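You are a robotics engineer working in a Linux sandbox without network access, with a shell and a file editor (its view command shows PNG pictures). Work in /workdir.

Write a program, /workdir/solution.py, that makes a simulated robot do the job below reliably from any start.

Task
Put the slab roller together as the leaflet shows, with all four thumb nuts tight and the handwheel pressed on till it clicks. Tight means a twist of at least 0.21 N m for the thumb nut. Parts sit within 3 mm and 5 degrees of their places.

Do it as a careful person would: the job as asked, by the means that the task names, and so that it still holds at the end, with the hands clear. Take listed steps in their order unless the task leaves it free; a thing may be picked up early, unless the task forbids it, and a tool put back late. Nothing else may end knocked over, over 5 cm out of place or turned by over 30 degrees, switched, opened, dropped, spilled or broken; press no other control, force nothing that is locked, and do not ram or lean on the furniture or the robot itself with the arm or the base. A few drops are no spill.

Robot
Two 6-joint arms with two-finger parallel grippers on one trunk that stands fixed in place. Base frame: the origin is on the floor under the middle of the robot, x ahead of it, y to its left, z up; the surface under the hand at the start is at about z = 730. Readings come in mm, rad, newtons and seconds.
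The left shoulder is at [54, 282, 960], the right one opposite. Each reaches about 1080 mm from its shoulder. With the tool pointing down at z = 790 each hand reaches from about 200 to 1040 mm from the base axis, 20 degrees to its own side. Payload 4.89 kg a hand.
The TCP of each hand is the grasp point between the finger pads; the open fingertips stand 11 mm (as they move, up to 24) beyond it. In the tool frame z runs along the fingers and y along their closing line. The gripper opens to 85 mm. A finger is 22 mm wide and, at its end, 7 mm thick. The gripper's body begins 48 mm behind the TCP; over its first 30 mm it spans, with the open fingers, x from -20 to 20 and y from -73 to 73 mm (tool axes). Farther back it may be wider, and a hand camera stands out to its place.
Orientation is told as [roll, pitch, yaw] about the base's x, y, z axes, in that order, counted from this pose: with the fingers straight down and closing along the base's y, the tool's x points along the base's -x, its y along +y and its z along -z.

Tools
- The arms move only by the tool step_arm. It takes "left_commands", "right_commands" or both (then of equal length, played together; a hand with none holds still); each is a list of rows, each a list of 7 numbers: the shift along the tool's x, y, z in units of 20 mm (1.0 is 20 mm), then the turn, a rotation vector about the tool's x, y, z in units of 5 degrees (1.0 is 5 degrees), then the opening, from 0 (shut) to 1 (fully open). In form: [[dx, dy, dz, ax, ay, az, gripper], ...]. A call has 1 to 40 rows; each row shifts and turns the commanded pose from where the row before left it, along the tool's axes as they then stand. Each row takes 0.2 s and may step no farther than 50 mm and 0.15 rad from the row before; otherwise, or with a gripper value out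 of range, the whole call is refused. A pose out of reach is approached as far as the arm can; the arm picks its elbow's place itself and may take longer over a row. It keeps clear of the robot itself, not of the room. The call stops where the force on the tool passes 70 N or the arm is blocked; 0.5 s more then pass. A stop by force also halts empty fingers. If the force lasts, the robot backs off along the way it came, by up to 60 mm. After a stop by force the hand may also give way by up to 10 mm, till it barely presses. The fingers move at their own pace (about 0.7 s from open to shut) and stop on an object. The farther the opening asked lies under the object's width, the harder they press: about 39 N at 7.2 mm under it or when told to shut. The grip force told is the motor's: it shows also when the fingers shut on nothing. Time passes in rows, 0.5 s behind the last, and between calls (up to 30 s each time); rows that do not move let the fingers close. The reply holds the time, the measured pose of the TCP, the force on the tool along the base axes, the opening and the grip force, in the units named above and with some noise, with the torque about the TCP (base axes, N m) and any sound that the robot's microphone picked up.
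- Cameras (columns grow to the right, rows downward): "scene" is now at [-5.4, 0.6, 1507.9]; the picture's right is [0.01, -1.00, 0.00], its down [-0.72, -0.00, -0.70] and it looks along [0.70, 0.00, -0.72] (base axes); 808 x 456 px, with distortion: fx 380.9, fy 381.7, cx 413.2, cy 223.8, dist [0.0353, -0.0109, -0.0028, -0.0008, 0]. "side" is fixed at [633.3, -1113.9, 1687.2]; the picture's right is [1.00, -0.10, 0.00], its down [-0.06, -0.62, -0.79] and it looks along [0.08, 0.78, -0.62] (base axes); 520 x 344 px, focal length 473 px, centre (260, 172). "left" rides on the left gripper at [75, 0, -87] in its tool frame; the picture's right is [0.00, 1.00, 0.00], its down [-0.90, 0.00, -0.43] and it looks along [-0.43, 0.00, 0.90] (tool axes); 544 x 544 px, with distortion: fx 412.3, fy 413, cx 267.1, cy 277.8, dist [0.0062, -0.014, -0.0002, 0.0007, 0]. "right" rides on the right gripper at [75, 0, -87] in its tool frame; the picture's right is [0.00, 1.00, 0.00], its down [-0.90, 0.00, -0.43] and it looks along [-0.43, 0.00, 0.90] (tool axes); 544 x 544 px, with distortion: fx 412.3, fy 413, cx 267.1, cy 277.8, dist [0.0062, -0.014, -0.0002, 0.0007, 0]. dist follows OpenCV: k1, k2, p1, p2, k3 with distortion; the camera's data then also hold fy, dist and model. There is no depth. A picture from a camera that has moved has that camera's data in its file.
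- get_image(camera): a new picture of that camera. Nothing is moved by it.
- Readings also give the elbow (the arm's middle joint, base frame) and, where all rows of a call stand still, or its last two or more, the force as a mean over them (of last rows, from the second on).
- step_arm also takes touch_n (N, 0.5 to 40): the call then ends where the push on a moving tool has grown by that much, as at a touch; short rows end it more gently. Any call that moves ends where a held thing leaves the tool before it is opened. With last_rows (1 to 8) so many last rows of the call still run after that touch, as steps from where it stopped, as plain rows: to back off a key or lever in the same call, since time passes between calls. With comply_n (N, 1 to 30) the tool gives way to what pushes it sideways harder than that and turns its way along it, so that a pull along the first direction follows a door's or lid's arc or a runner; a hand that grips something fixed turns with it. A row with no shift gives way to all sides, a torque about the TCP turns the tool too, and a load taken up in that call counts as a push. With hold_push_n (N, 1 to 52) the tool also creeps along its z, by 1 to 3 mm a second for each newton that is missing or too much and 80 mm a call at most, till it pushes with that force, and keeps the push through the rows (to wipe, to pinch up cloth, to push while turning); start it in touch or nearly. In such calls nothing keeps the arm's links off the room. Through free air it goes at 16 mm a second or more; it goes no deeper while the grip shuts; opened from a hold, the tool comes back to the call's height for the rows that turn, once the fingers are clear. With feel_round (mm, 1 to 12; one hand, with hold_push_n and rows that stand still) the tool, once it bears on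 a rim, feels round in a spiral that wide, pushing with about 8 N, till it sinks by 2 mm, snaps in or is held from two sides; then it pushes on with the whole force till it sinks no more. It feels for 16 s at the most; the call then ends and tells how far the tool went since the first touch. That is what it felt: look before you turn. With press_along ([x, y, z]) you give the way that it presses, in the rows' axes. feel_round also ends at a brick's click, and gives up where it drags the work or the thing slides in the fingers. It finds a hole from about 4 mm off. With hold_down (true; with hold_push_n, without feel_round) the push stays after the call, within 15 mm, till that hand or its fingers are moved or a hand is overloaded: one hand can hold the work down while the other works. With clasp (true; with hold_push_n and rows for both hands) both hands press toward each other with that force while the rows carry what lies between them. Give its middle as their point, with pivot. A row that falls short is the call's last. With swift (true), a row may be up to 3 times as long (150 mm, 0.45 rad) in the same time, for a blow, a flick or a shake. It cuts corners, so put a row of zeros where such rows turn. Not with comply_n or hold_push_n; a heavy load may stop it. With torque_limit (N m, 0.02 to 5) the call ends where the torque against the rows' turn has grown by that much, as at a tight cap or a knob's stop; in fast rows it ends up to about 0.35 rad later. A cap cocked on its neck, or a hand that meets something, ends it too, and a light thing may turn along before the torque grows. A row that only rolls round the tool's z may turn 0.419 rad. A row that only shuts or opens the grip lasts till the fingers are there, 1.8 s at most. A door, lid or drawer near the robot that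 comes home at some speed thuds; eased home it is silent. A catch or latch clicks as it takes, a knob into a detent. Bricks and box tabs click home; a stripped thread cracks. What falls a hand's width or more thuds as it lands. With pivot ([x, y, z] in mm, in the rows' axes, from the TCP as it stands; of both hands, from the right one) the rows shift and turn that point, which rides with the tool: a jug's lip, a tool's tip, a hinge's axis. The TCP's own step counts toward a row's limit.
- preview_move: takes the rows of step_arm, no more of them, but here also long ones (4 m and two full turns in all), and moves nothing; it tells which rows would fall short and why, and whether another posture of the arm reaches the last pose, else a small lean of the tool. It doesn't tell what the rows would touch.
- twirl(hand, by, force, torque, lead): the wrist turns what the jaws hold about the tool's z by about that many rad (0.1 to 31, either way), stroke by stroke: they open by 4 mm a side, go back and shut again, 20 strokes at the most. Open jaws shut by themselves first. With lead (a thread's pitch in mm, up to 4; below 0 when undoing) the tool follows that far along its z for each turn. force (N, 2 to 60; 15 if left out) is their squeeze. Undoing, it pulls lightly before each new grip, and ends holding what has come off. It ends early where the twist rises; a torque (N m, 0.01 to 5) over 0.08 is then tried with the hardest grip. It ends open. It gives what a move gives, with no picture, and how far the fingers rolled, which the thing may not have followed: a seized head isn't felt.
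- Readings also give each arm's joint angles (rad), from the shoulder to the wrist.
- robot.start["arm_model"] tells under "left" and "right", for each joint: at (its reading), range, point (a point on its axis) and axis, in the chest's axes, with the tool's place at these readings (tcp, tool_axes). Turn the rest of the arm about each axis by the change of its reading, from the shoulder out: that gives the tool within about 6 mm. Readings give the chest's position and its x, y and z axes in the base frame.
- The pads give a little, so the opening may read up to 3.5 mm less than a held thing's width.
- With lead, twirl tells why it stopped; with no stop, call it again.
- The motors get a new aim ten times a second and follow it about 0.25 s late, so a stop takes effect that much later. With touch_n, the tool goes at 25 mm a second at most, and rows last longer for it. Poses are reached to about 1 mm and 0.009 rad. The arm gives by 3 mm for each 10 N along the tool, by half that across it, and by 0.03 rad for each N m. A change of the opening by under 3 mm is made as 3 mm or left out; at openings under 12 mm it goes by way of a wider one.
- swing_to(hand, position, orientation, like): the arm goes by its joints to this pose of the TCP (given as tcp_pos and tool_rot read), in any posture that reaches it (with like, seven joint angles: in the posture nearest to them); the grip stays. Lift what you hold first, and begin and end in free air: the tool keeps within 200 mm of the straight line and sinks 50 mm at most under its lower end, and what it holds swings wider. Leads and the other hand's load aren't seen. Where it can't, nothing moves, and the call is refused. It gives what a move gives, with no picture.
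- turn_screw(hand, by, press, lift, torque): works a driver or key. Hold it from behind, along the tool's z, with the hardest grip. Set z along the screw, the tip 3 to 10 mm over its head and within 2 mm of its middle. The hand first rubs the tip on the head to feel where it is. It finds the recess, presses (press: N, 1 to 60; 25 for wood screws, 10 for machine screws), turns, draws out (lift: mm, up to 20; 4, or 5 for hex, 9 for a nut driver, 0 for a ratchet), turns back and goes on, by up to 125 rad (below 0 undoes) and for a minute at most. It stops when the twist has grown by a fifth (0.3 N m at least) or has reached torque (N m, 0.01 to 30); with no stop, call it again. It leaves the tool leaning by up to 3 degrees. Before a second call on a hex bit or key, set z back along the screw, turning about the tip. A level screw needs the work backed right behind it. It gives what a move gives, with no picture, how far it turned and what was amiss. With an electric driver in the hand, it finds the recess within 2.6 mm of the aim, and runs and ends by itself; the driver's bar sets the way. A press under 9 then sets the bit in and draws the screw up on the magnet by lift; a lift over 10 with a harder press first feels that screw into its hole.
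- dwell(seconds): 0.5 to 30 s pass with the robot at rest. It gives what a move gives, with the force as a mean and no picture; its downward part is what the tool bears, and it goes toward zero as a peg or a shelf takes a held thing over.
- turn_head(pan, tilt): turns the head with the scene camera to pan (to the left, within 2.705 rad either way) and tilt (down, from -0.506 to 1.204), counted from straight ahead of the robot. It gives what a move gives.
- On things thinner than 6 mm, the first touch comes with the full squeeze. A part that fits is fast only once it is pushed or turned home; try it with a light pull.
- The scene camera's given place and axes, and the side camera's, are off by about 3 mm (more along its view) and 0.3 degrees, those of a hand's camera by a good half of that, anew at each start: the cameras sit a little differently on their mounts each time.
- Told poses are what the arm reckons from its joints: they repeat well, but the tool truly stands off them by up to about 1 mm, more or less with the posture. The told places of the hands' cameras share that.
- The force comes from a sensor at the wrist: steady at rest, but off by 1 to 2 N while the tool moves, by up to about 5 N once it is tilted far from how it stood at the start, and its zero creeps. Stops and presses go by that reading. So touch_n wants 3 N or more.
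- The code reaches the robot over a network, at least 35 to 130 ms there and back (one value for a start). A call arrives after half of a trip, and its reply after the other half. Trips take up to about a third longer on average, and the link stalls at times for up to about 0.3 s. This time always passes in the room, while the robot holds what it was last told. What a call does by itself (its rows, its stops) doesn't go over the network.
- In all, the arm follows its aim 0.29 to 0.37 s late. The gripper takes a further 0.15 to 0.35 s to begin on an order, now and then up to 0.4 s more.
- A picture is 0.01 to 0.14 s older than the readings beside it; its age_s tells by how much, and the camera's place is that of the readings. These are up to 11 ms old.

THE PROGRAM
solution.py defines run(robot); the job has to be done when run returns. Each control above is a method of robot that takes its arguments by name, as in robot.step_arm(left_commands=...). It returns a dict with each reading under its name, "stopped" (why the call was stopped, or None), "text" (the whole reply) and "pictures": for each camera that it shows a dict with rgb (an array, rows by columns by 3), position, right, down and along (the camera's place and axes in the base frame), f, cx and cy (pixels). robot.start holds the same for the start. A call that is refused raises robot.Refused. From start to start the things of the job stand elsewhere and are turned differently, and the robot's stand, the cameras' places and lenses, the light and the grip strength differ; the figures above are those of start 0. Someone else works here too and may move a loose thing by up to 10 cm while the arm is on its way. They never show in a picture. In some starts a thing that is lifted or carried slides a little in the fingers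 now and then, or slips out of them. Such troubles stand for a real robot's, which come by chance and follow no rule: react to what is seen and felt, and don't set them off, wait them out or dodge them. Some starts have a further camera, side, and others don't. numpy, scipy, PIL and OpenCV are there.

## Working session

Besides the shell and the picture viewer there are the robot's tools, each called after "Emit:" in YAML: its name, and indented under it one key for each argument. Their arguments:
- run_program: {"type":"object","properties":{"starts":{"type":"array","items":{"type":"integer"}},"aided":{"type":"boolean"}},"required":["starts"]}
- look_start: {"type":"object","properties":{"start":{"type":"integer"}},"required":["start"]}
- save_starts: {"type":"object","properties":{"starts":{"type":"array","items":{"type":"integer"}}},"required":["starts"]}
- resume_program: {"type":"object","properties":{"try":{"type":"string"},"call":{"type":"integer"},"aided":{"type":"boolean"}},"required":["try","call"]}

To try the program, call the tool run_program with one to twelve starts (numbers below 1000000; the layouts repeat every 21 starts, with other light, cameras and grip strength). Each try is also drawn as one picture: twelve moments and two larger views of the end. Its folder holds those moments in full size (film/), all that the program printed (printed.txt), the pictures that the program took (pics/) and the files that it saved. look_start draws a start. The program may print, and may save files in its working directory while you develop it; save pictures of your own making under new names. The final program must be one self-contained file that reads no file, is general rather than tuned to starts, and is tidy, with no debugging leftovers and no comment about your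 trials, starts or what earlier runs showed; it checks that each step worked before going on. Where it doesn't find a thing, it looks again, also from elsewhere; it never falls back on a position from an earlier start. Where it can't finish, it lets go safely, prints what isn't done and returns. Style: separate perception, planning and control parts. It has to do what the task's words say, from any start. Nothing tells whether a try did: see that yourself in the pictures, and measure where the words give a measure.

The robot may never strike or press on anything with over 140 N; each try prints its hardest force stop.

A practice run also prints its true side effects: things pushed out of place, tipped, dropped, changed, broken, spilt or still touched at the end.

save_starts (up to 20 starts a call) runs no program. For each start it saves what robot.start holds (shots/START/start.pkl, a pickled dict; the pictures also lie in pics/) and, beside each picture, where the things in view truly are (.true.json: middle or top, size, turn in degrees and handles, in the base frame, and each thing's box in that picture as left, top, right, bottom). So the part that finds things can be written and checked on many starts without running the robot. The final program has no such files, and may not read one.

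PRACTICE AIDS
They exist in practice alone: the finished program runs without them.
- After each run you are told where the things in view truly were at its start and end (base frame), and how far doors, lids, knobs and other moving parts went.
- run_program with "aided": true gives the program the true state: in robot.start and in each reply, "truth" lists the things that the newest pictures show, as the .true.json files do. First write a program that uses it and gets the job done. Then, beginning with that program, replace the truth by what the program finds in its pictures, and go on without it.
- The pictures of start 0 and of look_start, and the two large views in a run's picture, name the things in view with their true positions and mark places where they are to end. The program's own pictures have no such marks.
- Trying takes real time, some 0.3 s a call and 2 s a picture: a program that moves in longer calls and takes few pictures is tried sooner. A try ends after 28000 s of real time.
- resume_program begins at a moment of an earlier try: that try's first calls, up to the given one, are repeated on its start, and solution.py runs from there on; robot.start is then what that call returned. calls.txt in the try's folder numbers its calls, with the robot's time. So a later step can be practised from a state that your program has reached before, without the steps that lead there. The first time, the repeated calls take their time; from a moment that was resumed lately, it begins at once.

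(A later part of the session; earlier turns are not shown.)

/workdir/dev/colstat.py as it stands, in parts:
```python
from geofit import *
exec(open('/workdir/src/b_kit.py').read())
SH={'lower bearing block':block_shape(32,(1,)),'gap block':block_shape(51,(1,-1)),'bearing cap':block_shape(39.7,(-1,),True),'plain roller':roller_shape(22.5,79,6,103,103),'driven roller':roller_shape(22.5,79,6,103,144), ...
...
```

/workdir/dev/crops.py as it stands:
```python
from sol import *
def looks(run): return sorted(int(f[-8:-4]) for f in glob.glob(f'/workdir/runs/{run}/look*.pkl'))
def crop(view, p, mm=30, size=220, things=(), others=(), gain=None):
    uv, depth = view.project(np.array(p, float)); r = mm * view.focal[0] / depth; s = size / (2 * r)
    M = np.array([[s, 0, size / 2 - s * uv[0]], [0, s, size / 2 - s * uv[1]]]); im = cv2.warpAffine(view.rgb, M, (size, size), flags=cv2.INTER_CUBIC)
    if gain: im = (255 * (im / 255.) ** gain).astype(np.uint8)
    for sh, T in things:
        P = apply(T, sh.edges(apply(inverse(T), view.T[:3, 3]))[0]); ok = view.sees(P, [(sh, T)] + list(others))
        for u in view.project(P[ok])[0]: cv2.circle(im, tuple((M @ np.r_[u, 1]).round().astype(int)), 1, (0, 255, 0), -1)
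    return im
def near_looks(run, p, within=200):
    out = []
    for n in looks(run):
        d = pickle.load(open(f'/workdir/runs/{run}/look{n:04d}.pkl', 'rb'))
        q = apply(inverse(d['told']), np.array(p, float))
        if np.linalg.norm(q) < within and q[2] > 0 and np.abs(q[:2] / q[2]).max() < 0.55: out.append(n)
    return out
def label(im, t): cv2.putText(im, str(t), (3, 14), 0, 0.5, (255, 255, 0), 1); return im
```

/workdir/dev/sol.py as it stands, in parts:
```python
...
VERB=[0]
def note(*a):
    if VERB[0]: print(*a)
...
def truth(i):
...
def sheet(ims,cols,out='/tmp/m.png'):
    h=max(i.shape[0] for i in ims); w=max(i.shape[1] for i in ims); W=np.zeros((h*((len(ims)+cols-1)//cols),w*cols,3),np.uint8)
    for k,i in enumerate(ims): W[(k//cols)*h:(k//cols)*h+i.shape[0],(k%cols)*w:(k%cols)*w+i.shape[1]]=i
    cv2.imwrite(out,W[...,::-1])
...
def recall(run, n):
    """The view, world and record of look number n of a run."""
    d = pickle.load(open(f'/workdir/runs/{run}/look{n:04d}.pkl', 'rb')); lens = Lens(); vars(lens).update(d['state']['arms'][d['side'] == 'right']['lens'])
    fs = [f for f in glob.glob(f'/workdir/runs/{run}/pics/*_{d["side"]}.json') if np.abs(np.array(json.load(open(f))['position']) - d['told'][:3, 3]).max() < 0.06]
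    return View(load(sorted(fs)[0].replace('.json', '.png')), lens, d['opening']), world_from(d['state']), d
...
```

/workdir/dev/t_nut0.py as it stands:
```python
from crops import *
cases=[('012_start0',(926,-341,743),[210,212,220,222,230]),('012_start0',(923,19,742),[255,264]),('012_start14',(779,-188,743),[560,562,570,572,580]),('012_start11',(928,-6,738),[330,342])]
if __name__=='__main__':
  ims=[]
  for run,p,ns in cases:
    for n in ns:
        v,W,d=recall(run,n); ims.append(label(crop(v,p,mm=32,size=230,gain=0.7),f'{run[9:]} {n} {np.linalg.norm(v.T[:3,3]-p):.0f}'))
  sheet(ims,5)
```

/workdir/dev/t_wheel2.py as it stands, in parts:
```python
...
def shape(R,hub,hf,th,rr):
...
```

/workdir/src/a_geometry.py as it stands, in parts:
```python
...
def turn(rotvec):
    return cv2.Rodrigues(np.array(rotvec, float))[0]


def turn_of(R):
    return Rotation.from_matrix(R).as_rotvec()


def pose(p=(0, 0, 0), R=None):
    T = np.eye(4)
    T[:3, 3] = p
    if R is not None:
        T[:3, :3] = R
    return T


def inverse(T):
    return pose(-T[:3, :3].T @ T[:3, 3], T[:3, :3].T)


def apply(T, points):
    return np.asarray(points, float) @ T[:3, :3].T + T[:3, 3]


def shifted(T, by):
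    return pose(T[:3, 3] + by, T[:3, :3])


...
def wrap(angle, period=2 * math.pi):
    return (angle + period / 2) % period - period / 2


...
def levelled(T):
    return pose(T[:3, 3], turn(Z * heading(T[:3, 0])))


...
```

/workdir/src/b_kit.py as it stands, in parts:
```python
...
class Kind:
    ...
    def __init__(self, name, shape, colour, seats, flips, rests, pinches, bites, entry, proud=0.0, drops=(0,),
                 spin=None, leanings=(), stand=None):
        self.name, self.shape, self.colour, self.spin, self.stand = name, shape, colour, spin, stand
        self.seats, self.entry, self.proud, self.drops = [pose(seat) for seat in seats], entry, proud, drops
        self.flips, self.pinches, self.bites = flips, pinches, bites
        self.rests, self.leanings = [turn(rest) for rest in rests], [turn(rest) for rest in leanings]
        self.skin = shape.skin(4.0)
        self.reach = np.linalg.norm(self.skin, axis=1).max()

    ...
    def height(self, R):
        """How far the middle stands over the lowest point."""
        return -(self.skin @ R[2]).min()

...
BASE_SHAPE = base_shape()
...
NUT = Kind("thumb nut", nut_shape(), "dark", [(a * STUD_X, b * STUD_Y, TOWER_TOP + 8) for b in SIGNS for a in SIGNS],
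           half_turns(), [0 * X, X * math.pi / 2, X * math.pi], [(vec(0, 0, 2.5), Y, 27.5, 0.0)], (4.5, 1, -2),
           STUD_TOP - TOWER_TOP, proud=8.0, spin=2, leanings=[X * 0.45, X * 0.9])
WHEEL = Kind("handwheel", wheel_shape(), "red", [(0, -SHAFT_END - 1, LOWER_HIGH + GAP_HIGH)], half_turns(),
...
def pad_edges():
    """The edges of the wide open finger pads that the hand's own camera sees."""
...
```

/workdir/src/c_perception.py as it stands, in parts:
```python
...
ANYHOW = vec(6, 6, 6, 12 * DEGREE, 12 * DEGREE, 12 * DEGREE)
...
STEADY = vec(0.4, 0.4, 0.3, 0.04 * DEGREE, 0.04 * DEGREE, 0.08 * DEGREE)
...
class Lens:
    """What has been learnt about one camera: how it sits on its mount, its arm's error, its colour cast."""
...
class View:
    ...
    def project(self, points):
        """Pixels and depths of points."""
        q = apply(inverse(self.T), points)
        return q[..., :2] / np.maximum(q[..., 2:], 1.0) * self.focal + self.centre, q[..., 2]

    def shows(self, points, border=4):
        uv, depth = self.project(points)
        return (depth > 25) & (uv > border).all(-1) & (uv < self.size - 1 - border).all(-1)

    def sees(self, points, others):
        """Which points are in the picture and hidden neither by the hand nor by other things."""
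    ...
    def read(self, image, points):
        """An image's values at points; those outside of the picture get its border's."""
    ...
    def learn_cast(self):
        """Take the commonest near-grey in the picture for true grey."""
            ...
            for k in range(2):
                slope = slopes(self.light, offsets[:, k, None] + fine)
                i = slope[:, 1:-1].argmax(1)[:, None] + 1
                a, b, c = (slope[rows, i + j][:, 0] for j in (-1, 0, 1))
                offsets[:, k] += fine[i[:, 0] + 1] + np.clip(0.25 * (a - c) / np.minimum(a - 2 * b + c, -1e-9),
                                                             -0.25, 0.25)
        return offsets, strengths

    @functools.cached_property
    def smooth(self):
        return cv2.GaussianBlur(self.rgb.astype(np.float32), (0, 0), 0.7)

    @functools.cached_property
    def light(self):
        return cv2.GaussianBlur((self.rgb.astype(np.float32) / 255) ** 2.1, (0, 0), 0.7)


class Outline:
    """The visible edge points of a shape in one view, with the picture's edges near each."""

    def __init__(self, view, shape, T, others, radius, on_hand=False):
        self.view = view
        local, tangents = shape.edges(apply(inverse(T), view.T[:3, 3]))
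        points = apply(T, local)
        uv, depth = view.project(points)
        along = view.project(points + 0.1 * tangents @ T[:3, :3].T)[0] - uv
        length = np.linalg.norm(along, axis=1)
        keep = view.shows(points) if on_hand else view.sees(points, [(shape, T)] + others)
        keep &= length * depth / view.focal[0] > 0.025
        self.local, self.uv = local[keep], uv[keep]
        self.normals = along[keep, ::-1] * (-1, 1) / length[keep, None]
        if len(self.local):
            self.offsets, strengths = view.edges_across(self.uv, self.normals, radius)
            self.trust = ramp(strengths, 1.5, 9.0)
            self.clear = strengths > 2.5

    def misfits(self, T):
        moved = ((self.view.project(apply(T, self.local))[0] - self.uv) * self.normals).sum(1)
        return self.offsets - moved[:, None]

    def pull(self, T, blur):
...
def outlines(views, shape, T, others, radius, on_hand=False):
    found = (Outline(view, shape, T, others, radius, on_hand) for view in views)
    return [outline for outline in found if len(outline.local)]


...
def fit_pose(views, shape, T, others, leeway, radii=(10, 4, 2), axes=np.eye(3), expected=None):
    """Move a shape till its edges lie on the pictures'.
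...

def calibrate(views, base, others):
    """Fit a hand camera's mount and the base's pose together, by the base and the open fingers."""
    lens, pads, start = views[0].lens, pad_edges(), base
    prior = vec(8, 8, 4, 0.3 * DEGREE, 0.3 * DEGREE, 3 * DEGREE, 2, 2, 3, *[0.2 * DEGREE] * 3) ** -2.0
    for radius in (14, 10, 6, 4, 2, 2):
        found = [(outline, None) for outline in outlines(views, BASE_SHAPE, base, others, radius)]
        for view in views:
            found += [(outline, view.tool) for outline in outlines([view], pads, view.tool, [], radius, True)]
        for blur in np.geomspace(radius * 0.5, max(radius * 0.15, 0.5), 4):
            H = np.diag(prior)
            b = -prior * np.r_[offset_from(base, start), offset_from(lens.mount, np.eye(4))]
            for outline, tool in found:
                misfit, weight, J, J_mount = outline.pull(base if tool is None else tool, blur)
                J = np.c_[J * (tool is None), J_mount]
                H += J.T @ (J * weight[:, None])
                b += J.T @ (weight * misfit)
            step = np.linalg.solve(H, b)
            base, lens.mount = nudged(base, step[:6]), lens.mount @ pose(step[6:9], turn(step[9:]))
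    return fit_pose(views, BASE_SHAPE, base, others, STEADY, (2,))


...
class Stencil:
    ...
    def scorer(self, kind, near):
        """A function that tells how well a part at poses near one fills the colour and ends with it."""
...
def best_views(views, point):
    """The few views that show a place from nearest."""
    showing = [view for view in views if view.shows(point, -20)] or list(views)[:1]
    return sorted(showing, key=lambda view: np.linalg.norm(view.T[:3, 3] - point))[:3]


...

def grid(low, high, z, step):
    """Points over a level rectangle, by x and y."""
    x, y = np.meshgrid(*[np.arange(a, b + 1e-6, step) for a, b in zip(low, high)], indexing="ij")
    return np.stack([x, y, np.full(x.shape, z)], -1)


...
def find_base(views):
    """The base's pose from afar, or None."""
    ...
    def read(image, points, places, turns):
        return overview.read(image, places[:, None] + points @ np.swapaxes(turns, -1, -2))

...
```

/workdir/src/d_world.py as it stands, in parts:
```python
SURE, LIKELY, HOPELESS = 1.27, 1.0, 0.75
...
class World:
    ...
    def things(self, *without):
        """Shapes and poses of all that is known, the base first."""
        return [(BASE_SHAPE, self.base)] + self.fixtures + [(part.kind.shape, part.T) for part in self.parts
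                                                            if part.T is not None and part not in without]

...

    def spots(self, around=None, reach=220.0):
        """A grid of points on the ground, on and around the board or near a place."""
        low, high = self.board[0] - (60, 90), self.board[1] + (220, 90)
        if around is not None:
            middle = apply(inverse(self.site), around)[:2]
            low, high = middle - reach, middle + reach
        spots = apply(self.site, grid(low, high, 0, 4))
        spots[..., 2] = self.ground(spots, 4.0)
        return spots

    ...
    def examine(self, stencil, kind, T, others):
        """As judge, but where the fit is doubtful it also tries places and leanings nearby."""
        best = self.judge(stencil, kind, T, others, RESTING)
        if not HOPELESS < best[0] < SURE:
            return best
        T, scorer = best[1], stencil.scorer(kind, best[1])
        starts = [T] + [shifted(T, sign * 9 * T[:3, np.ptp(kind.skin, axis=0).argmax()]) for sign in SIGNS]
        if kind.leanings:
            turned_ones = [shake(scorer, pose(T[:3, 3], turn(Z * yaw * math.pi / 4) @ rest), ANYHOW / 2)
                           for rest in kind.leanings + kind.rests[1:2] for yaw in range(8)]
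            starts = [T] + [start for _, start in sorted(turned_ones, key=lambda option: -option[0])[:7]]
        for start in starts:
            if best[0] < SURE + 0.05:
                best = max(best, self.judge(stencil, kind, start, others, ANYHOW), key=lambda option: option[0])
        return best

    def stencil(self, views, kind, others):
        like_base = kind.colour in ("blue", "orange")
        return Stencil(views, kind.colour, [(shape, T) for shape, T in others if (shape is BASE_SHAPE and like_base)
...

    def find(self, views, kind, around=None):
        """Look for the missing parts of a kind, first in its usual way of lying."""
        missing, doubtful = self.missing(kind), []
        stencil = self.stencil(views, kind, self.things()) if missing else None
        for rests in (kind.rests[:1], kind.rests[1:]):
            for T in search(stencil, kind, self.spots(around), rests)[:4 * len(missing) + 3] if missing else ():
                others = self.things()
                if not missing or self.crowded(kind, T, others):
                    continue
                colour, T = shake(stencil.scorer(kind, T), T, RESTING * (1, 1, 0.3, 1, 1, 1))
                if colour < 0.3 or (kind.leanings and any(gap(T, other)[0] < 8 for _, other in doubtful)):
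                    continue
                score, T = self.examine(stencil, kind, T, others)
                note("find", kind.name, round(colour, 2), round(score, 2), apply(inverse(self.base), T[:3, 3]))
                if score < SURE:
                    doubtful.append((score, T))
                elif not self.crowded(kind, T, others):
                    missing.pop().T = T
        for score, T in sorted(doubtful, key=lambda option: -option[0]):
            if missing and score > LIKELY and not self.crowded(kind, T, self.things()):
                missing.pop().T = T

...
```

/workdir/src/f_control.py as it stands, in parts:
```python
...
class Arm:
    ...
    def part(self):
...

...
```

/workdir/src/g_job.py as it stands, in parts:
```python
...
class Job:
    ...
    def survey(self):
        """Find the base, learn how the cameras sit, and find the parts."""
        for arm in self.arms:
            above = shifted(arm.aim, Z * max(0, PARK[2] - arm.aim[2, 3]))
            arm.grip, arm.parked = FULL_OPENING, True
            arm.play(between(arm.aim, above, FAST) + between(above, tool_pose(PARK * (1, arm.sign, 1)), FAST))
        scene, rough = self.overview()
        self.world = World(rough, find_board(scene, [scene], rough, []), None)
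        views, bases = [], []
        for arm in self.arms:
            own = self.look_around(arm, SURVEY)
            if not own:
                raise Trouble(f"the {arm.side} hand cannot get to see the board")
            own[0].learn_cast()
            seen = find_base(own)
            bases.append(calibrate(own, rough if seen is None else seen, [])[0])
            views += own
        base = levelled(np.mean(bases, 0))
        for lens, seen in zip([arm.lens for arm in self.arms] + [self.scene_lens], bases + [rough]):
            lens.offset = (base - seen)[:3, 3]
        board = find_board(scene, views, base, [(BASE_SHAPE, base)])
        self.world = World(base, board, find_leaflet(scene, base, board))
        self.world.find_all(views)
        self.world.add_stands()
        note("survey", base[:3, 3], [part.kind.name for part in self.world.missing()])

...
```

View /tmp/m.png

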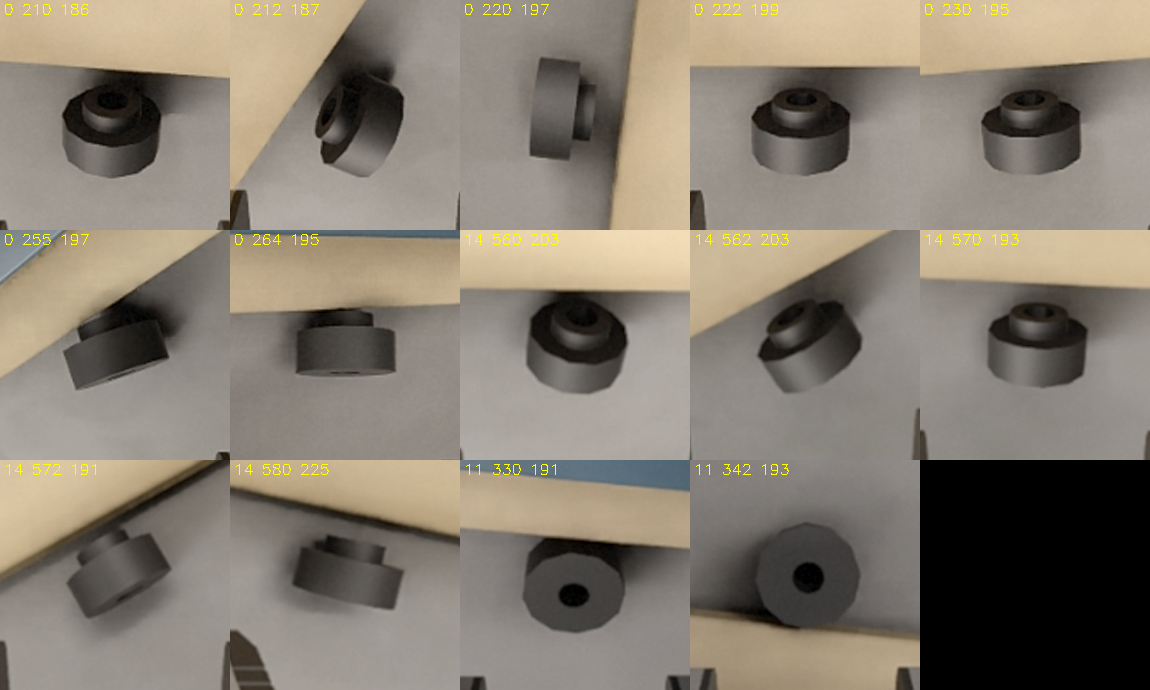

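```bash
cd /workdir; cp -r src /tmp/src_v2; python - <<'E'
import re
p='src/c_perception.py'; s=open(p).read()
s=s.replace('''    @functools.cached_property
    def smooth(self):
''','''    @functools.cached_property
    def edge_distances(self):
        """For eight directions, each pixel's distance from the nearest edge that faces about that way."""
        dx, dy = (cv2.Sobel(self.smooth.mean(2), cv2.CV_32F, *order) for order in ((1, 0), (0, 1)))
        edges, facing = cv2.Canny(dx.astype(np.int16), dy.astype(np.int16), 16, 28, L2gradient=True) > 0, np.arctan2(dy, dx)
        return np.array([cv2.distanceTransform(np.uint8(~edges | (np.abs(wrap(facing - k * math.pi / 8, math.pi)) > 0.4)),
                                               cv2.DIST_L2, 3) for k in range(8)])

    @functools.cached_property
    def smooth(self):
''')
s=s.replace('''class Outline:
    """The visible edge points of a shape in one view, with the picture's edges near each."""

    def __init__(self, view, shape, T, others, radius, on_hand=False):
        self.view = view
        local, tangents = shape.edges(apply(inverse(T), view.T[:3, 3]))
        points = apply(T, local)
        uv, depth = view.project(points)
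        along = view.project(points + 0.1 * tangents @ T[:3, :3].T)[0] - uv
        length = np.linalg.norm(along, axis=1)
        keep = view.shows(points) if on_hand else view.sees(points, [(shape, T)] + others)
        keep &= length * depth / view.focal[0] > 0.025
        self.local, self.uv = local[keep], uv[keep]
        self.normals = along[keep, ::-1] * (-1, 1) / length[keep, None]
        if len(self.local):
''','''def visible_edges(view, shape, T, others, on_hand=False):
    """The points on a shape's edges that a view shows, their pixels, and the edges' normals in the picture."""
    local, tangents = shape.edges(apply(inverse(T), view.T[:3, 3]))
    points = apply(T, local)
    uv, depth = view.project(points)
    along = view.project(points + 0.1 * tangents @ T[:3, :3].T)[0] - uv
    length = np.linalg.norm(along, axis=1)
    keep = view.shows(points) if on_hand else view.sees(points, [(shape, T)] + others)
    keep &= length * depth / view.focal[0] > 0.025
    return local[keep], uv[keep], along[keep, ::-1] * (-1, 1) / length[keep, None]


class Outline:
    """The visible edge points of a shape in one view, with the picture's edges near each."""

    def __init__(self, view, shape, T, others, radius, on_hand=False):
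        self.view = view
        self.local, self.uv, self.normals = visible_edges(view, shape, T, others, on_hand)
        if len(self.local):
''')
s=s.replace('''def calibrate(views, base, others):
    """Fit a hand camera's mount and the base's pose together, by the base and the open fingers."""
    lens, pads, start = views[0].lens, pad_edges(), base
''','''def fit_mount(views, base):
    """Fit a hand camera's mount and the base's pose together, by the base and the open fingers."""
    lens, pads, start = views[0].lens, pad_edges(), base
    lens.mount = np.eye(4)
''')
s=s.replace("for outline in outlines(views, BASE_SHAPE, base, others, radius)]","for outline in outlines(views, BASE_SHAPE, base, [], radius)]")
s=s.replace('''    return fit_pose(views, BASE_SHAPE, base, others, STEADY, (2,))
''','''    return fit_pose(views, BASE_SHAPE, base, [], STEADY, (2,))


def calibrate(views, rough):
    """Learn how a hand's camera sits on its mount; gives the base's pose as that camera sees it."""
    lens, seen, options = views[0].lens, find_base(views), []
    shifts = sorted(itertools.product((0, -7, 7, -14, 14), repeat=2), key=np.linalg.norm)
    for start in ([] if seen is None else [seen]) + [shifted(rough, (*shift, 0)) for shift in shifts]:
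        base, share = fit_mount(views, start)
        options.append((share, base, lens.mount))
        if share > 0.83:
            break
    share, base, lens.mount = max(options, key=lambda option: option[0])
    note("calibrated", round(share, 2), len(options))
    return base
''')
s=s.replace('''def grid(low, high, z, step):''','''def tumble(views, kind, spots, count):
    """The poses at which a small round part, turned any way and resting on one of the spots, best fits the edges."""
    middle, options = spots.mean(0), []
    for i in range(260):
        R = turn(Z * i * 2.39996) @ turn(Y * math.acos(1 - (i + 0.5) / 130))
        T, scores = pose(middle + Z * kind.height(R), R), 0.0
        for view in views:
            _, uv, normals = visible_edges(view, kind.shape, T, [])
            there, depth = view.project(T[:3, 3])
            shifts = view.project(spots - middle + T[:3, 3])[0] - there
            at = np.clip(uv + shifts[:, None] + 0.5, 0, view.size - 1).astype(int)
            facing = np.round(np.arctan2(normals[:, 1], normals[:, 0]) * 8 / math.pi).astype(int) % 8
            misses = view.edge_distances[facing, at[..., 1], at[..., 0]] / (0.5 + view.focal[0] / depth)
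            scores = scores + np.exp(-0.5 * misses ** 2).sum(1) / max(len(uv), 25)
        options.append((scores.max(), shifted(T, spots[scores.argmax()] - middle)))
    chosen = []
    for _, T in sorted(options, key=lambda option: -option[0]):
        if len(chosen) < count and all(T[:3, 2] @ other[:3, 2] < 0.92 for other in chosen):
            chosen.append(T)
    return chosen


def grid(low, high, z, step):''')
open(p,'w').write(s)

p='src/d_world.py'; s=open(p).read()
a=s.index("        if not HOPELESS < best[0] < SURE:"); b=s.index("        for start in starts:")
s=s[:a]+'''        if not HOPELESS < best[0] < SURE:
            return best
        T = best[1]
        if kind is NUT:
            spots = self.spots(T[:3, 3], 12.0, 1.5).reshape(-1, 3)
            spots = np.vstack([spots * (1, 1, 0) + Z * level for level in np.unique(spots[:, 2])])
            starts = tumble(best_views(stencil.maps, T[:3, 3]), kind, spots, 4)
        else:
            starts = [shifted(T, sign * 9 * T[:3, np.ptp(kind.skin, axis=0).argmax()]) for sign in (0, -1, 1)]
'''+s[b:]
s=s.replace("def spots(self, around=None, reach=220.0):","def spots(self, around=None, reach=220.0, step=4.0):").replace("grid(low, high, 0, 4))","grid(low, high, 0, step))")
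s=s.replace("(kind.leanings and any(","(kind is NUT and any(")
open(p,'w').write(s)

p='src/b_kit.py'; s=open(p).read()
s=s.replace("spin=None, leanings=(), stand=None):","spin=None, stand=None):")
s=s.replace("self.rests, self.leanings = [turn(rest) for rest in rests], [turn(rest) for rest in leanings]","self.rests = [turn(rest) for rest in rests]")
s=s.replace(", leanings=[X * 0.45, X * 0.9])",")")
open(p,'w').write(s)

p='src/g_job.py'; s=open(p).read()
s=s.replace('''            seen = find_base(own)
            bases.append(calibrate(own, rough if seen is None else seen, [])[0])
''','''            bases.append(calibrate(own, bases[0] if bases else rough))
''')
open(p,'w').write(s)
E
cd dev; cat > t_cal.py <<'E'
from crops import *
def survey_views(run):
    V={'left':[],'right':[]}; L={k:Lens() for k in V}
    for n in looks(run)[:6]:
        v,W,d=recall(run,n); v.lens=L[d['side']]; V[d['side']].append(v)
    for k in V: V[k][0].learn_cast()
    return V,W
def surveyed(run):
    V,W=survey_views(run); bases=[]
    for k in V: bases.append(calibrate(V[k],bases[0] if bases else W.base))
    base=levelled(np.mean(bases,0))
    for k,B in zip(V,bases): V[k][0].lens.offset=(base-B)[:3,3]
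    return V,base,bases
if __name__=='__main__':
  VERB[0]=1
  for run in sys.argv[1:]:
    t0=time.time(); V,base,bases=surveyed(run); tr,b=truth(int(run.split('start')[1])%21)
    for k,B in zip(V,bases):
        m=V[k][0].lens.mount
        print('  ',k,(B[:3,3]-b).round(1),(turn_of(B[:3,:3])*57.3).round(2),'mount',m[:3,3].round(1),(turn_of(m[:3,:3])*57.3).round(2),'%.1fs'%(time.time()-t0))
E
python t_cal.py 012_start0 012_start11 012_start12 012_start14
cat > t_nut1.py <<'E'
from t_nut0 import *
ims=[]
for run,p,ns in cases:
    for n in ns:
        v,W,d=recall(run,n); part=min([q for q in W.parts if q.kind is NUT and q.T is not None],key=lambda q:np.linalg.norm(q.T[:3,3]-p)); others=W.things(part)
        t0=time.time(); sc,T=W.examine(W.stencil([v],NUT,others),NUT,part.T,others)
        print(run,n,'%.2f'%sc,T[:3,3].round(1),T[:3,2].round(2),'from',part.T[:3,3].round(1),'%.1fs'%(time.time()-t0))
        ims.append(label(crop(v,p,mm=32,size=230,gain=0.7,things=[(NUT.shape,T)]),f'{run[9:]} {n} {sc:.2f}'))
sheet(ims,5)
E
python t_nut1.py
```

```text
calibrated 0.93 1
calibrated 0.88 1
   left [-0.4 -0.4 -0.4] [-0.05 -0.11 -0.02] mount [-2.   0.7 -3.9] [-0.02  0.15 -0.05] 2.5s
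   right [ 0.8  0.6 -0. ] [-0.03 -0.08 -0.14] mount [ 0.9 -1.6  0.6] [-0.01 -0.01  0.08] 2.5s
calibrated 0.92 1
calibrated 0.85 1
   left [ 1.2 -0.7 -0.5] [-0.12 -0.2   0.04] mount [ 0.5 -0.2 -1.8] [0.   0.08 0.1 ] 2.6s
   right [ 1.2  0.8 -0.1] [-0.01 -0.15 -0.1 ] mount [ 0.4 -1.2 -0.1] [-0.05  0.05  0.23] 2.6s
calibrated 0.9 1
calibrated 0.84 1
   left [ 0.5  0.3 -0.1] [-0.05 -0.18 -0.04] mount [ 0.6  0.6 -0.7] [-0.    0.08 -0.14] 2.0s
   right [0.6 0.2 0.6] [-0.16 -0.15  0.02] mount [ 0.9 -0.2 -2.5] [-0.03  0.15 -0.06] 2.0s
calibrated 0.9 2
calibrated 0.87 1
   left [-0.6 -0.5 -0.7] [-0.07 -0.08  0.05] mount [-0.4  0.7  2.5] [ 0.03  0.29 -0.08] 2.2s
   right [ 0.6  0.7 -0.1] [-0.01 -0.09  0.01] mount [ 0.6  0.3 -4.2] [ 0.01  0.2  -0.2 ] 2.2s
012_start0 210 1.26 [ 928.6 -342.   743.4] [ 1.   -0.02 -0.01] from [ 930.1 -342.9  740.3] 0.8s
012_start0 212 1.27 [ 928.8 -341.5  743.6] [ 1.   -0.01 -0.01] from [ 930.1 -342.9  740.3] 0.7s
012_start0 220 1.35 [ 929.6 -343.8  748.7] [ 1.   -0.03  0.06] from [ 925.  -337.9  745. ] 0.9s
012_start0 222 0.73 [ 925.2 -338.   745.2] [ 0.13 -0.9  -0.43] from [ 925.  -337.9  745. ] 0.1s
012_start0 230 1.26 [ 928.3 -342.3  745.5] [ 1.   -0.02 -0.  ] from [ 926.2 -342.2  739.3] 1.2s
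012_start0 255 0.71 [923.3  12.4 743.3] [-0.64  0.32 -0.7 ] from [922.7  11.7 743.3] 0.1s
012_start0 264 1.30 [922.4  18.8 742.2] [ 0.83 -0.11  0.55] from [923.6  18.7 741.9] 0.1s
012_start14 560 1.11 [ 781.4 -187.7  743.1] [-1.   -0.    0.01] from [ 777.4 -187.4  742.1] 1.2s
012_start14 562 1.12 [ 776.5 -186.5  744.8] [ 1.    0.01 -0.  ] from [ 777.4 -187.4  742.1] 1.2s
012_start14 570 1.20 [ 776.8 -187.5  743.5] [ 1.  0. -0.] from [ 777.9 -187.4  737.5] 0.7s
012_start14 572 1.27 [ 775.  -187.   739.2] [-0.98 -0.01  0.2 ] from [ 777.9 -187.4  737.5] 0.9s
012_start14 580 1.28 [ 772.7 -274.1  742.1] [0.75 0.09 0.65] from [ 773.1 -274.1  741.4] 0.1s
012_start11 330 1.44 [928.6  -6.4 738.1] [0. 0. 1.] from [929.2  -6.  737.5] 0.1s
012_start11 342 1.37 [928.8  -6.7 738.2] [ 0. -0.  1.] from [929.1  -6.1 737.7] 0.1s
```

View /tmp/m.png

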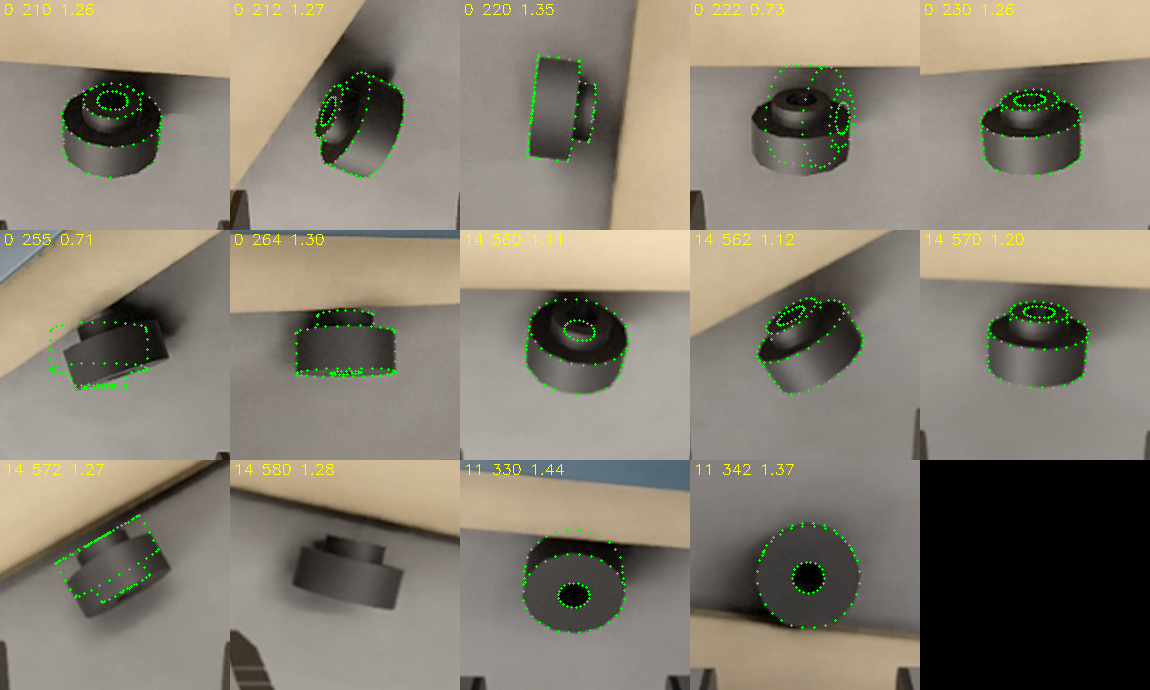

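```bash
cd /workdir/dev; cat > t_nut2.py <<'E'
from t_nut0 import *
def chamfer(views,T,tol):
    out=[]
    for view in views:
        _,uv,normals=visible_edges(view,NUT.shape,T,[]); at=np.clip(uv+0.5,0,view.size-1).astype(int)
        facing=np.round(np.arctan2(normals[:,1],normals[:,0])*8/math.pi).astype(int)%8
        out.append(np.exp(-0.5*(view.edge_distances[facing,at[:,1],at[:,0]]/tol)**2).mean())
    return np.mean(out)
ims=[]
for run,p,ns in cases:
    for group in [[n] for n in ns if n!=580]+[list(g) for g in zip(ns,ns[1:]) if 580 not in g]:
        R=[recall(run,n) for n in group]; V=[r[0] for r in R]; W=R[0][1]
        part=min([q for q in W.parts if q.kind is NUT and q.T is not None],key=lambda q:np.linalg.norm(q.T[:3,3]-p)); others=W.things(part)
        spots=W.spots(part.T[:3,3],12.0,1.5).reshape(-1,3); spots=np.vstack([spots*(1,1,0)+Z*l for l in np.unique(spots[:,2])])
        st=W.stencil(V,NUT,others); print(run,group)
        for T in tumble(V,NUT,spots,3):
            for F in (T,T@pose(R=turn(X*math.pi))):
                F2,share=fit_pose(V,NUT.shape,F,others,ANYHOW/2,(4,2)); col=st.scorer(NUT,F2)(F2[None,:3,3],F2[None,:3,:3])[0]
                print('     ',F2[:3,3].round(0),F2[:3,2].round(1),'ch0 %.2f ch %.2f share %.2f col %.2f'%(chamfer(V,F,2.5),chamfer(V,F2,1.0),share,col),end=' |')
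            print()
    v=V[0]; E=(v.edge_distances.min(0)==0); v.rgb=v.rgb.copy(); v.rgb[E]=(0,255,0); ims.append(crop(v,p,mm=32,size=280,gain=0.7))
sheet(ims,4)
E
python t_nut2.py | sed 's/  */ /g; s/\[ /[/g'
```

```text
012_start0 [210]
 [928. -342. 744.] [1. -0. -0.] ch0 0.71 ch 0.68 share 0.88 col 0.44 | [927. -342. 745.] [-1. 0. 0.1] ch0 0.52 ch 0.35 share 0.47 col 0.41 |
 [933. -342. 744.] [-1. 0. -0.] ch0 0.71 ch 0.62 share 0.72 col 0.43 | [932. -342. 744.] [1. -0.1 -0.1] ch0 0.34 ch 0.19 share 0.32 col 0.48 |
 [931. -348. 743.] [0. 1. -0.1] ch0 0.62 ch 0.41 share 0.48 col 0.33 | [928. -347. 745.] [-0.1 -1. 0.1] ch0 0.31 ch 0.35 share 0.44 col 0.41 |
012_start0 [212]
 [929. -341. 744.] [1. -0. -0.] ch0 0.74 ch 0.68 share 0.74 col 0.49 | [928. -341. 744.] [-1. -0. 0.1] ch0 0.36 ch 0.19 share 0.36 col 0.48 |
 [919. -330. 746.] [0.9 -0. 0.3] ch0 0.65 ch 0.57 share 0.67 col 0.31 | [919. -330. 745.] [-0.9 0. -0.3] ch0 0.69 ch 0.64 share 0.72 col 0.50 |
 [931. -340. 746.] [-1. 0.1 0.1] ch0 0.64 ch 0.44 share 0.54 col 0.44 | [931. -340. 745.] [1. -0.1 -0.2] ch0 0.32 ch 0.19 share 0.40 col 0.48 |
012_start0 [220]
 [930. -344. 750.] [1. -0. 0.1] ch0 0.82 ch 0.80 share 0.91 col 0.58 | [930. -344. 749.] [-1. 0. -0.] ch0 0.57 ch 0.49 share 0.65 col 0.42 |
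 [934. -342. 743.] [-1. 0. -0.] ch0 0.81 ch 0.80 share 0.82 col 0.38 | [934. -343. 745.] [1. -0. -0.] ch0 0.57 ch 0.50 share 0.60 col 0.45 |
 [925. -349. 754.] [0.3 0.9 0.2] ch0 0.54 ch 0.24 share 0.48 col 0.44 | [924. -349. 758.] [-0.3 -0.9 -0.3] ch0 0.24 ch 0.05 share 0.43 col 0.50 |
012_start0 [222]
 [929. -342. 744.] [1. -0. -0.] ch0 0.85 ch 0.79 share 0.97 col 0.44 | [928. -342. 744.] [-1. 0. 0.1] ch0 0.47 ch 0.34 share 0.55 col 0.47 |
 [933. -342. 744.] [-1. 0. 0.1] ch0 0.78 ch 0.63 share 0.63 col 0.41 | [934. -343. 743.] [1. 0. 0.1] ch0 0.38 ch 0.29 share 0.35 col 0.43 |
 [918. -336. 747.] [-0.9 -0. -0.4] ch0 0.55 ch 0.68 share 0.73 col 0.56 | [920. -337. 742.] [0.9 0. 0.4] ch0 0.61 ch 0.49 share 0.62 col 0.32 |
012_start0 [230]
 [929. -342. 744.] [1. -0. -0.] ch0 0.84 ch 0.81 share 0.90 col 0.46 | [928. -342. 745.] [-1. 0. 0.] ch0 0.43 ch 0.27 share 0.58 col 0.47 |
 [934. -342. 744.] [-1. 0. 0.] ch0 0.80 ch 0.57 share 0.66 col 0.41 | [933. -343. 745.] [1. 0. 0.] ch0 0.40 ch 0.26 share 0.36 col 0.48 |
 [932. -343. 745.] [0.9 -0. 0.4] ch0 0.73 ch 0.50 share 0.55 col 0.52 | [932. -343. 744.] [-0.9 0. -0.4] ch0 0.50 ch 0.40 share 0.49 col 0.37 |
012_start0 [210, 212]
 [929. -342. 743.] [1. -0. -0.] ch0 0.68 ch 0.69 share 0.87 col 0.49 | [928. -342. 743.] [-1. 0. 0.1] ch0 0.42 ch 0.29 share 0.41 col 0.50 |
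 [934. -342. 743.] [-1. 0. 0.] ch0 0.63 ch 0.51 share 0.65 col 0.48 | [933. -342. 744.] [1. -0. -0.] ch0 0.30 ch 0.16 share 0.28 col 0.48 |
 [933. -340. 746.] [-0.9 -0.3 -0.3] ch0 0.53 ch 0.39 share 0.44 col 0.44 | [933. -339. 745.] [0.9 0.3 0.3] ch0 0.46 ch 0.28 share 0.37 col 0.52 |
012_start0 [212, 220]
 [930. -342. 743.] [1. -0. 0.] ch0 0.74 ch 0.66 share 0.61 col 0.57 | [930. -342. 743.] [-1. 0.1 -0.1] ch0 0.53 ch 0.39 share 0.54 col 0.44 |
 [934. -342. 743.] [-1. 0. -0.] ch0 0.62 ch 0.60 share 0.70 col 0.45 | [934. -342. 743.] [1. -0. 0.] ch0 0.37 ch 0.31 share 0.42 col 0.49 |
 [934. -341. 744.] [-0.9 -0.3 -0.3] ch0 0.55 ch 0.35 share 0.41 col 0.47 | [934. -341. 744.] [0.9 0.3 0.3] ch0 0.50 ch 0.29 share 0.35 col 0.52 |
012_start0 [220, 222]
 [930. -342. 743.] [1. -0. 0.1] ch0 0.82 ch 0.71 share 0.72 col 0.54 | [930. -342. 742.] [-1. 0. -0.1] ch0 0.51 ch 0.42 share 0.55 col 0.41 |
 [934. -342. 743.] [-1. 0. -0.] ch0 0.79 ch 0.70 share 0.76 col 0.43 | [934. -343. 743.] [1. -0. 0.] ch0 0.48 ch 0.38 share 0.42 col 0.48 |
 [930. -342. 744.] [-0.9 -0. 0.3] ch0 0.59 ch 0.39 share 0.48 col 0.57 | [930. -342. 743.] [1. 0. -0.3] ch0 0.62 ch 0.38 share 0.42 col 0.56 |
012_start0 [222, 230]
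 [929. -342. 743.] [1. -0. -0.] ch0 0.84 ch 0.77 share 0.91 col 0.49 | [929. -342. 744.] [-1. 0. 0.] ch0 0.45 ch 0.31 share 0.51 col 0.53 |
 [934. -342. 743.] [-1. 0. 0.] ch0 0.77 ch 0.59 share 0.67 col 0.46 | [934. -343. 744.] [1. 0. 0.1] ch0 0.38 ch 0.28 share 0.35 col 0.49 |
 [933. -343. 743.] [0.9 -0. 0.3] ch0 0.71 ch 0.46 share 0.47 col 0.53 | [931. -342. 748.] [-0.9 0. -0.3] ch0 0.54 ch 0.38 share 0.49 col 0.40 |
012_start0 [255]
 [922. 18. 742.] [0.9 -0.2 0.5] ch0 0.79 ch 0.66 share 0.74 col 0.70 | [921. 20. 744.] [-0.8 0.2 -0.5] ch0 0.54 ch 0.51 share 0.59 col 0.61 |
 [923. 20. 745.] [-0.9 0.1 -0.5] ch0 0.66 ch 0.60 share 0.68 col 0.68 | [921. 23. 748.] [0.8 -0.1 0.5] ch0 0.74 ch 0.64 share 0.80 col 0.69 |
 [918. 23. 742.] [1. 0.1 0.1] ch0 0.59 ch 0.32 share 0.54 col 0.57 | [919. 22. 744.] [-1. -0.1 -0.2] ch0 0.54 ch 0.35 share 0.52 col 0.55 |
012_start0 [264]
 [916. 10. 754.] [0.9 -0.1 0.5] ch0 0.79 ch 0.66 share 0.56 col 0.77 | [914. 9. 755.] [-0.9 0.1 -0.4] ch0 0.58 ch 0.49 share 0.55 col 0.75 |
 [914. 8. 758.] [-0.9 0.1 -0.5] ch0 0.56 ch 0.58 share 0.72 col 0.81 | [914. 8. 757.] [0.9 -0.1 0.5] ch0 0.76 ch 0.64 share 0.56 col 0.75 |
 [922. 12. 743.] [0.7 0.1 0.7] ch0 0.52 ch 0.27 share 0.46 col 0.69 | [922. 13. 742.] [-0.8 -0.1 -0.6] ch0 0.44 ch 0.33 share 0.46 col 0.66 |
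012_start0 [255, 264]
 [922. 19. 742.] [0.9 -0.1 0.5] ch0 0.82 ch 0.65 share 0.62 col 0.77 | [922. 19. 742.] [-0.9 0.1 -0.5] ch0 0.58 ch 0.48 share 0.51 col 0.73 |
 [921. 22. 746.] [-0.8 0.2 -0.5] ch0 0.61 ch 0.45 share 0.46 col 0.64 | [921. 21. 745.] [0.9 -0.2 0.5] ch0 0.73 ch 0.53 share 0.54 col 0.70 |
 [919. 18. 742.] [1. 0.1 0.2] ch0 0.53 ch 0.29 share 0.46 col 0.69 | [919. 18. 743.] [-1. -0.1 -0.2] ch0 0.44 ch 0.25 share 0.41 col 0.57 |
012_start14 [560]
 [782. -188. 743.] [-1. -0. 0.] ch0 0.78 ch 0.58 share 0.61 col 0.56 | [782. -188. 744.] [1. 0. 0.1] ch0 0.44 ch 0.23 share 0.29 col 0.43 |
 [778. -188. 744.] [-0.7 -0.3 0.6] ch0 0.72 ch 0.45 share 0.35 col 0.62 | [778. -188. 745.] [0.8 0.2 -0.6] ch0 0.57 ch 0.35 share 0.36 col 0.56 |
 [775. -188. 744.] [1. 0. -0.] ch0 0.70 ch 0.58 share 0.65 col 0.56 | [774. -188. 745.] [-1. -0. 0.1] ch0 0.45 ch 0.29 share 0.37 col 0.55 |
012_start14 [562]
 [777. -187. 744.] [1. 0. -0.] ch0 0.73 ch 0.68 share 0.82 col 0.37 | [775. -187. 745.] [-1. 0. 0.2] ch0 0.37 ch 0.33 share 0.36 col 0.41 |
 [770. -181. 743.] [0.9 0.1 0.4] ch0 0.66 ch 0.54 share 0.57 col 0.21 | [770. -181. 744.] [-0.9 -0.1 -0.3] ch0 0.56 ch 0.34 share 0.55 col 0.43 |
 [782. -187. 744.] [-1. -0. 0.] ch0 0.69 ch 0.49 share 0.63 col 0.33 | [781. -187. 743.] [1. 0.1 0. ] ch0 0.34 ch 0.19 share 0.33 col 0.37 |
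012_start14 [570]
 [777. -187. 744.] [1. 0. -0.] ch0 0.81 ch 0.71 share 0.84 col 0.44 | [777. -188. 745.] [-1. -0. 0.1] ch0 0.44 ch 0.30 share 0.46 col 0.46 |
 [781. -188. 744.] [-1. 0. 0.] ch0 0.76 ch 0.53 share 0.61 col 0.40 | [781. -188. 744.] [1. 0. 0.] ch0 0.42 ch 0.26 share 0.38 col 0.45 |
 [780. -188. 744.] [0.9 -0. 0.3] ch0 0.72 ch 0.52 share 0.55 col 0.47 | [780. -188. 746.] [-0.9 0. -0.4] ch0 0.56 ch 0.41 share 0.49 col 0.35 |
012_start14 [572]
 [776. -187. 743.] [1. 0. -0.1] ch0 0.86 ch 0.71 share 0.81 col 0.39 | [775. -187. 741.] [-1. -0. 0.2] ch0 0.62 ch 0.64 share 0.61 col 0.68 |
 [785. -187. 744.] [-1. -0.1 0. ] ch0 0.63 ch 0.49 share 0.55 col 0.45 | [785. -187. 744.] [1. 0. -0.1] ch0 0.52 ch 0.36 share 0.49 col 0.58 |
 [781. -187. 743.] [0.9 -0. 0.3] ch0 0.61 ch 0.41 share 0.42 col 0.59 | [781. -187. 745.] [-0.9 0. -0.3] ch0 0.40 ch 0.27 share 0.39 col 0.61 |
012_start14 [560, 562]
 [783. -187. 742.] [-1. -0. 0.] ch0 0.73 ch 0.55 share 0.57 col 0.49 | [782. -188. 743.] [1. 0.1 -0. ] ch0 0.39 ch 0.21 share 0.27 col 0.48 |
 [778. -187. 742.] [1. 0. -0.] ch0 0.71 ch 0.70 share 0.77 col 0.51 | [777. -187. 742.] [-1. -0. 0.1] ch0 0.40 ch 0.25 share 0.35 col 0.55 |
 [781. -187. 741.] [1. -0. 0.3] ch0 0.61 ch 0.38 share 0.33 col 0.50 | [781. -187. 743.] [-0.9 0. -0.4] ch0 0.48 ch 0.27 share 0.36 col 0.42 |
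012_start14 [562, 570]
 [778. -187. 742.] [1. 0. -0.] ch0 0.76 ch 0.75 share 0.77 col 0.44 | [776. -187. 742.] [-1. -0. 0.2] ch0 0.37 ch 0.31 share 0.39 col 0.49 |
 [781. -187. 742.] [0.9 0. 0.3] ch0 0.72 ch 0.48 share 0.50 col 0.48 | [781. -188. 743.] [-0.9 0. -0.4] ch0 0.55 ch 0.36 share 0.44 col 0.36 |
 [782. -187. 742.] [-1. -0. 0.] ch0 0.73 ch 0.54 share 0.59 col 0.39 | [782. -188. 742.] [1. 0.1 0. ] ch0 0.37 ch 0.23 share 0.34 col 0.45 |
012_start14 [570, 572]
 [776. -187. 743.] [1. 0. -0.1] ch0 0.84 ch 0.60 share 0.64 col 0.45 | [776. -187. 743.] [-1. -0. 0.2] ch0 0.53 ch 0.49 share 0.49 col 0.62 |
 [781. -187. 742.] [0.9 0. 0.3] ch0 0.66 ch 0.46 share 0.49 col 0.56 | [781. -187. 744.] [-1. 0. -0.3] ch0 0.48 ch 0.31 share 0.35 col 0.51 |
 [780. -188. 744.] [-1. 0. 0.2] ch0 0.60 ch 0.37 share 0.49 col 0.45 | [780. -188. 743.] [1. 0. -0.2] ch0 0.41 ch 0.25 share 0.40 col 0.52 |
012_start11 [330]
 [928. -6. 739.] [0. -0. 1.] ch0 0.82 ch 0.79 share 0.87 col 0.63 | [928. -6. 740.] [0. 0. -1.] ch0 0.41 ch 0.33 share 0.39 col 0.54 |
 [930. -7. 737.] [-0.1 0. 1. ] ch0 0.68 ch 0.69 share 0.61 col 0.63 | [931. -7. 738.] [0.3 -0. -1. ] ch0 0.51 ch 0.35 share 0.39 col 0.64 |
 [937. -6. 743.] [-1. -0.1 0.2] ch0 0.66 ch 0.53 share 0.49 col 0.49 | [936. -6. 745.] [1. 0.1 -0.3] ch0 0.29 ch 0.23 share 0.25 col 0.34 |
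012_start11 [342]
 [930. -5. 746.] [0. -0.2 1. ] ch0 0.80 ch 0.64 share 0.65 col 0.55 | [929. -7. 746.] [-0.1 -0. -1. ] ch0 0.61 ch 0.58 share 0.62 col 0.56 |
 [928. -4. 747.] [0.2 -0.3 0.9] ch0 0.71 ch 0.73 share 0.68 col 0.58 | [928. -4. 746.] [-0.2 0.4 -0.9] ch0 0.46 ch 0.43 share 0.45 col 0.57 |
 [929. -9. 744.] [0.1 0.3 1. ] ch0 0.74 ch 0.68 share 0.74 col 0.59 | [928. -8. 741.] [-0.1 -0.2 -1. ] ch0 0.48 ch 0.39 share 0.37 col 0.51 |
012_start11 [330, 342]
 [929. -6. 738.] [0. -0. 1.] ch0 0.82 ch 0.78 share 0.83 col 0.63 | [928. -6. 738.] [-0. 0. -1.] ch0 0.50 ch 0.41 share 0.41 col 0.57 |
 [929. -7. 738.] [-0. 0. 1.] ch0 0.66 ch 0.79 share 0.82 col 0.63 | [931. -7. 739.] [0.3 -0. -1. ] ch0 0.46 ch 0.35 share 0.41 col 0.62 |
 [929. -7. 738.] [0. 0.1 1. ] ch0 0.63 ch 0.72 share 0.63 col 0.62 | [928. -9. 739.] [-0.1 -0.4 -0.9] ch0 0.43 ch 0.27 share 0.26 col 0.57 |
```

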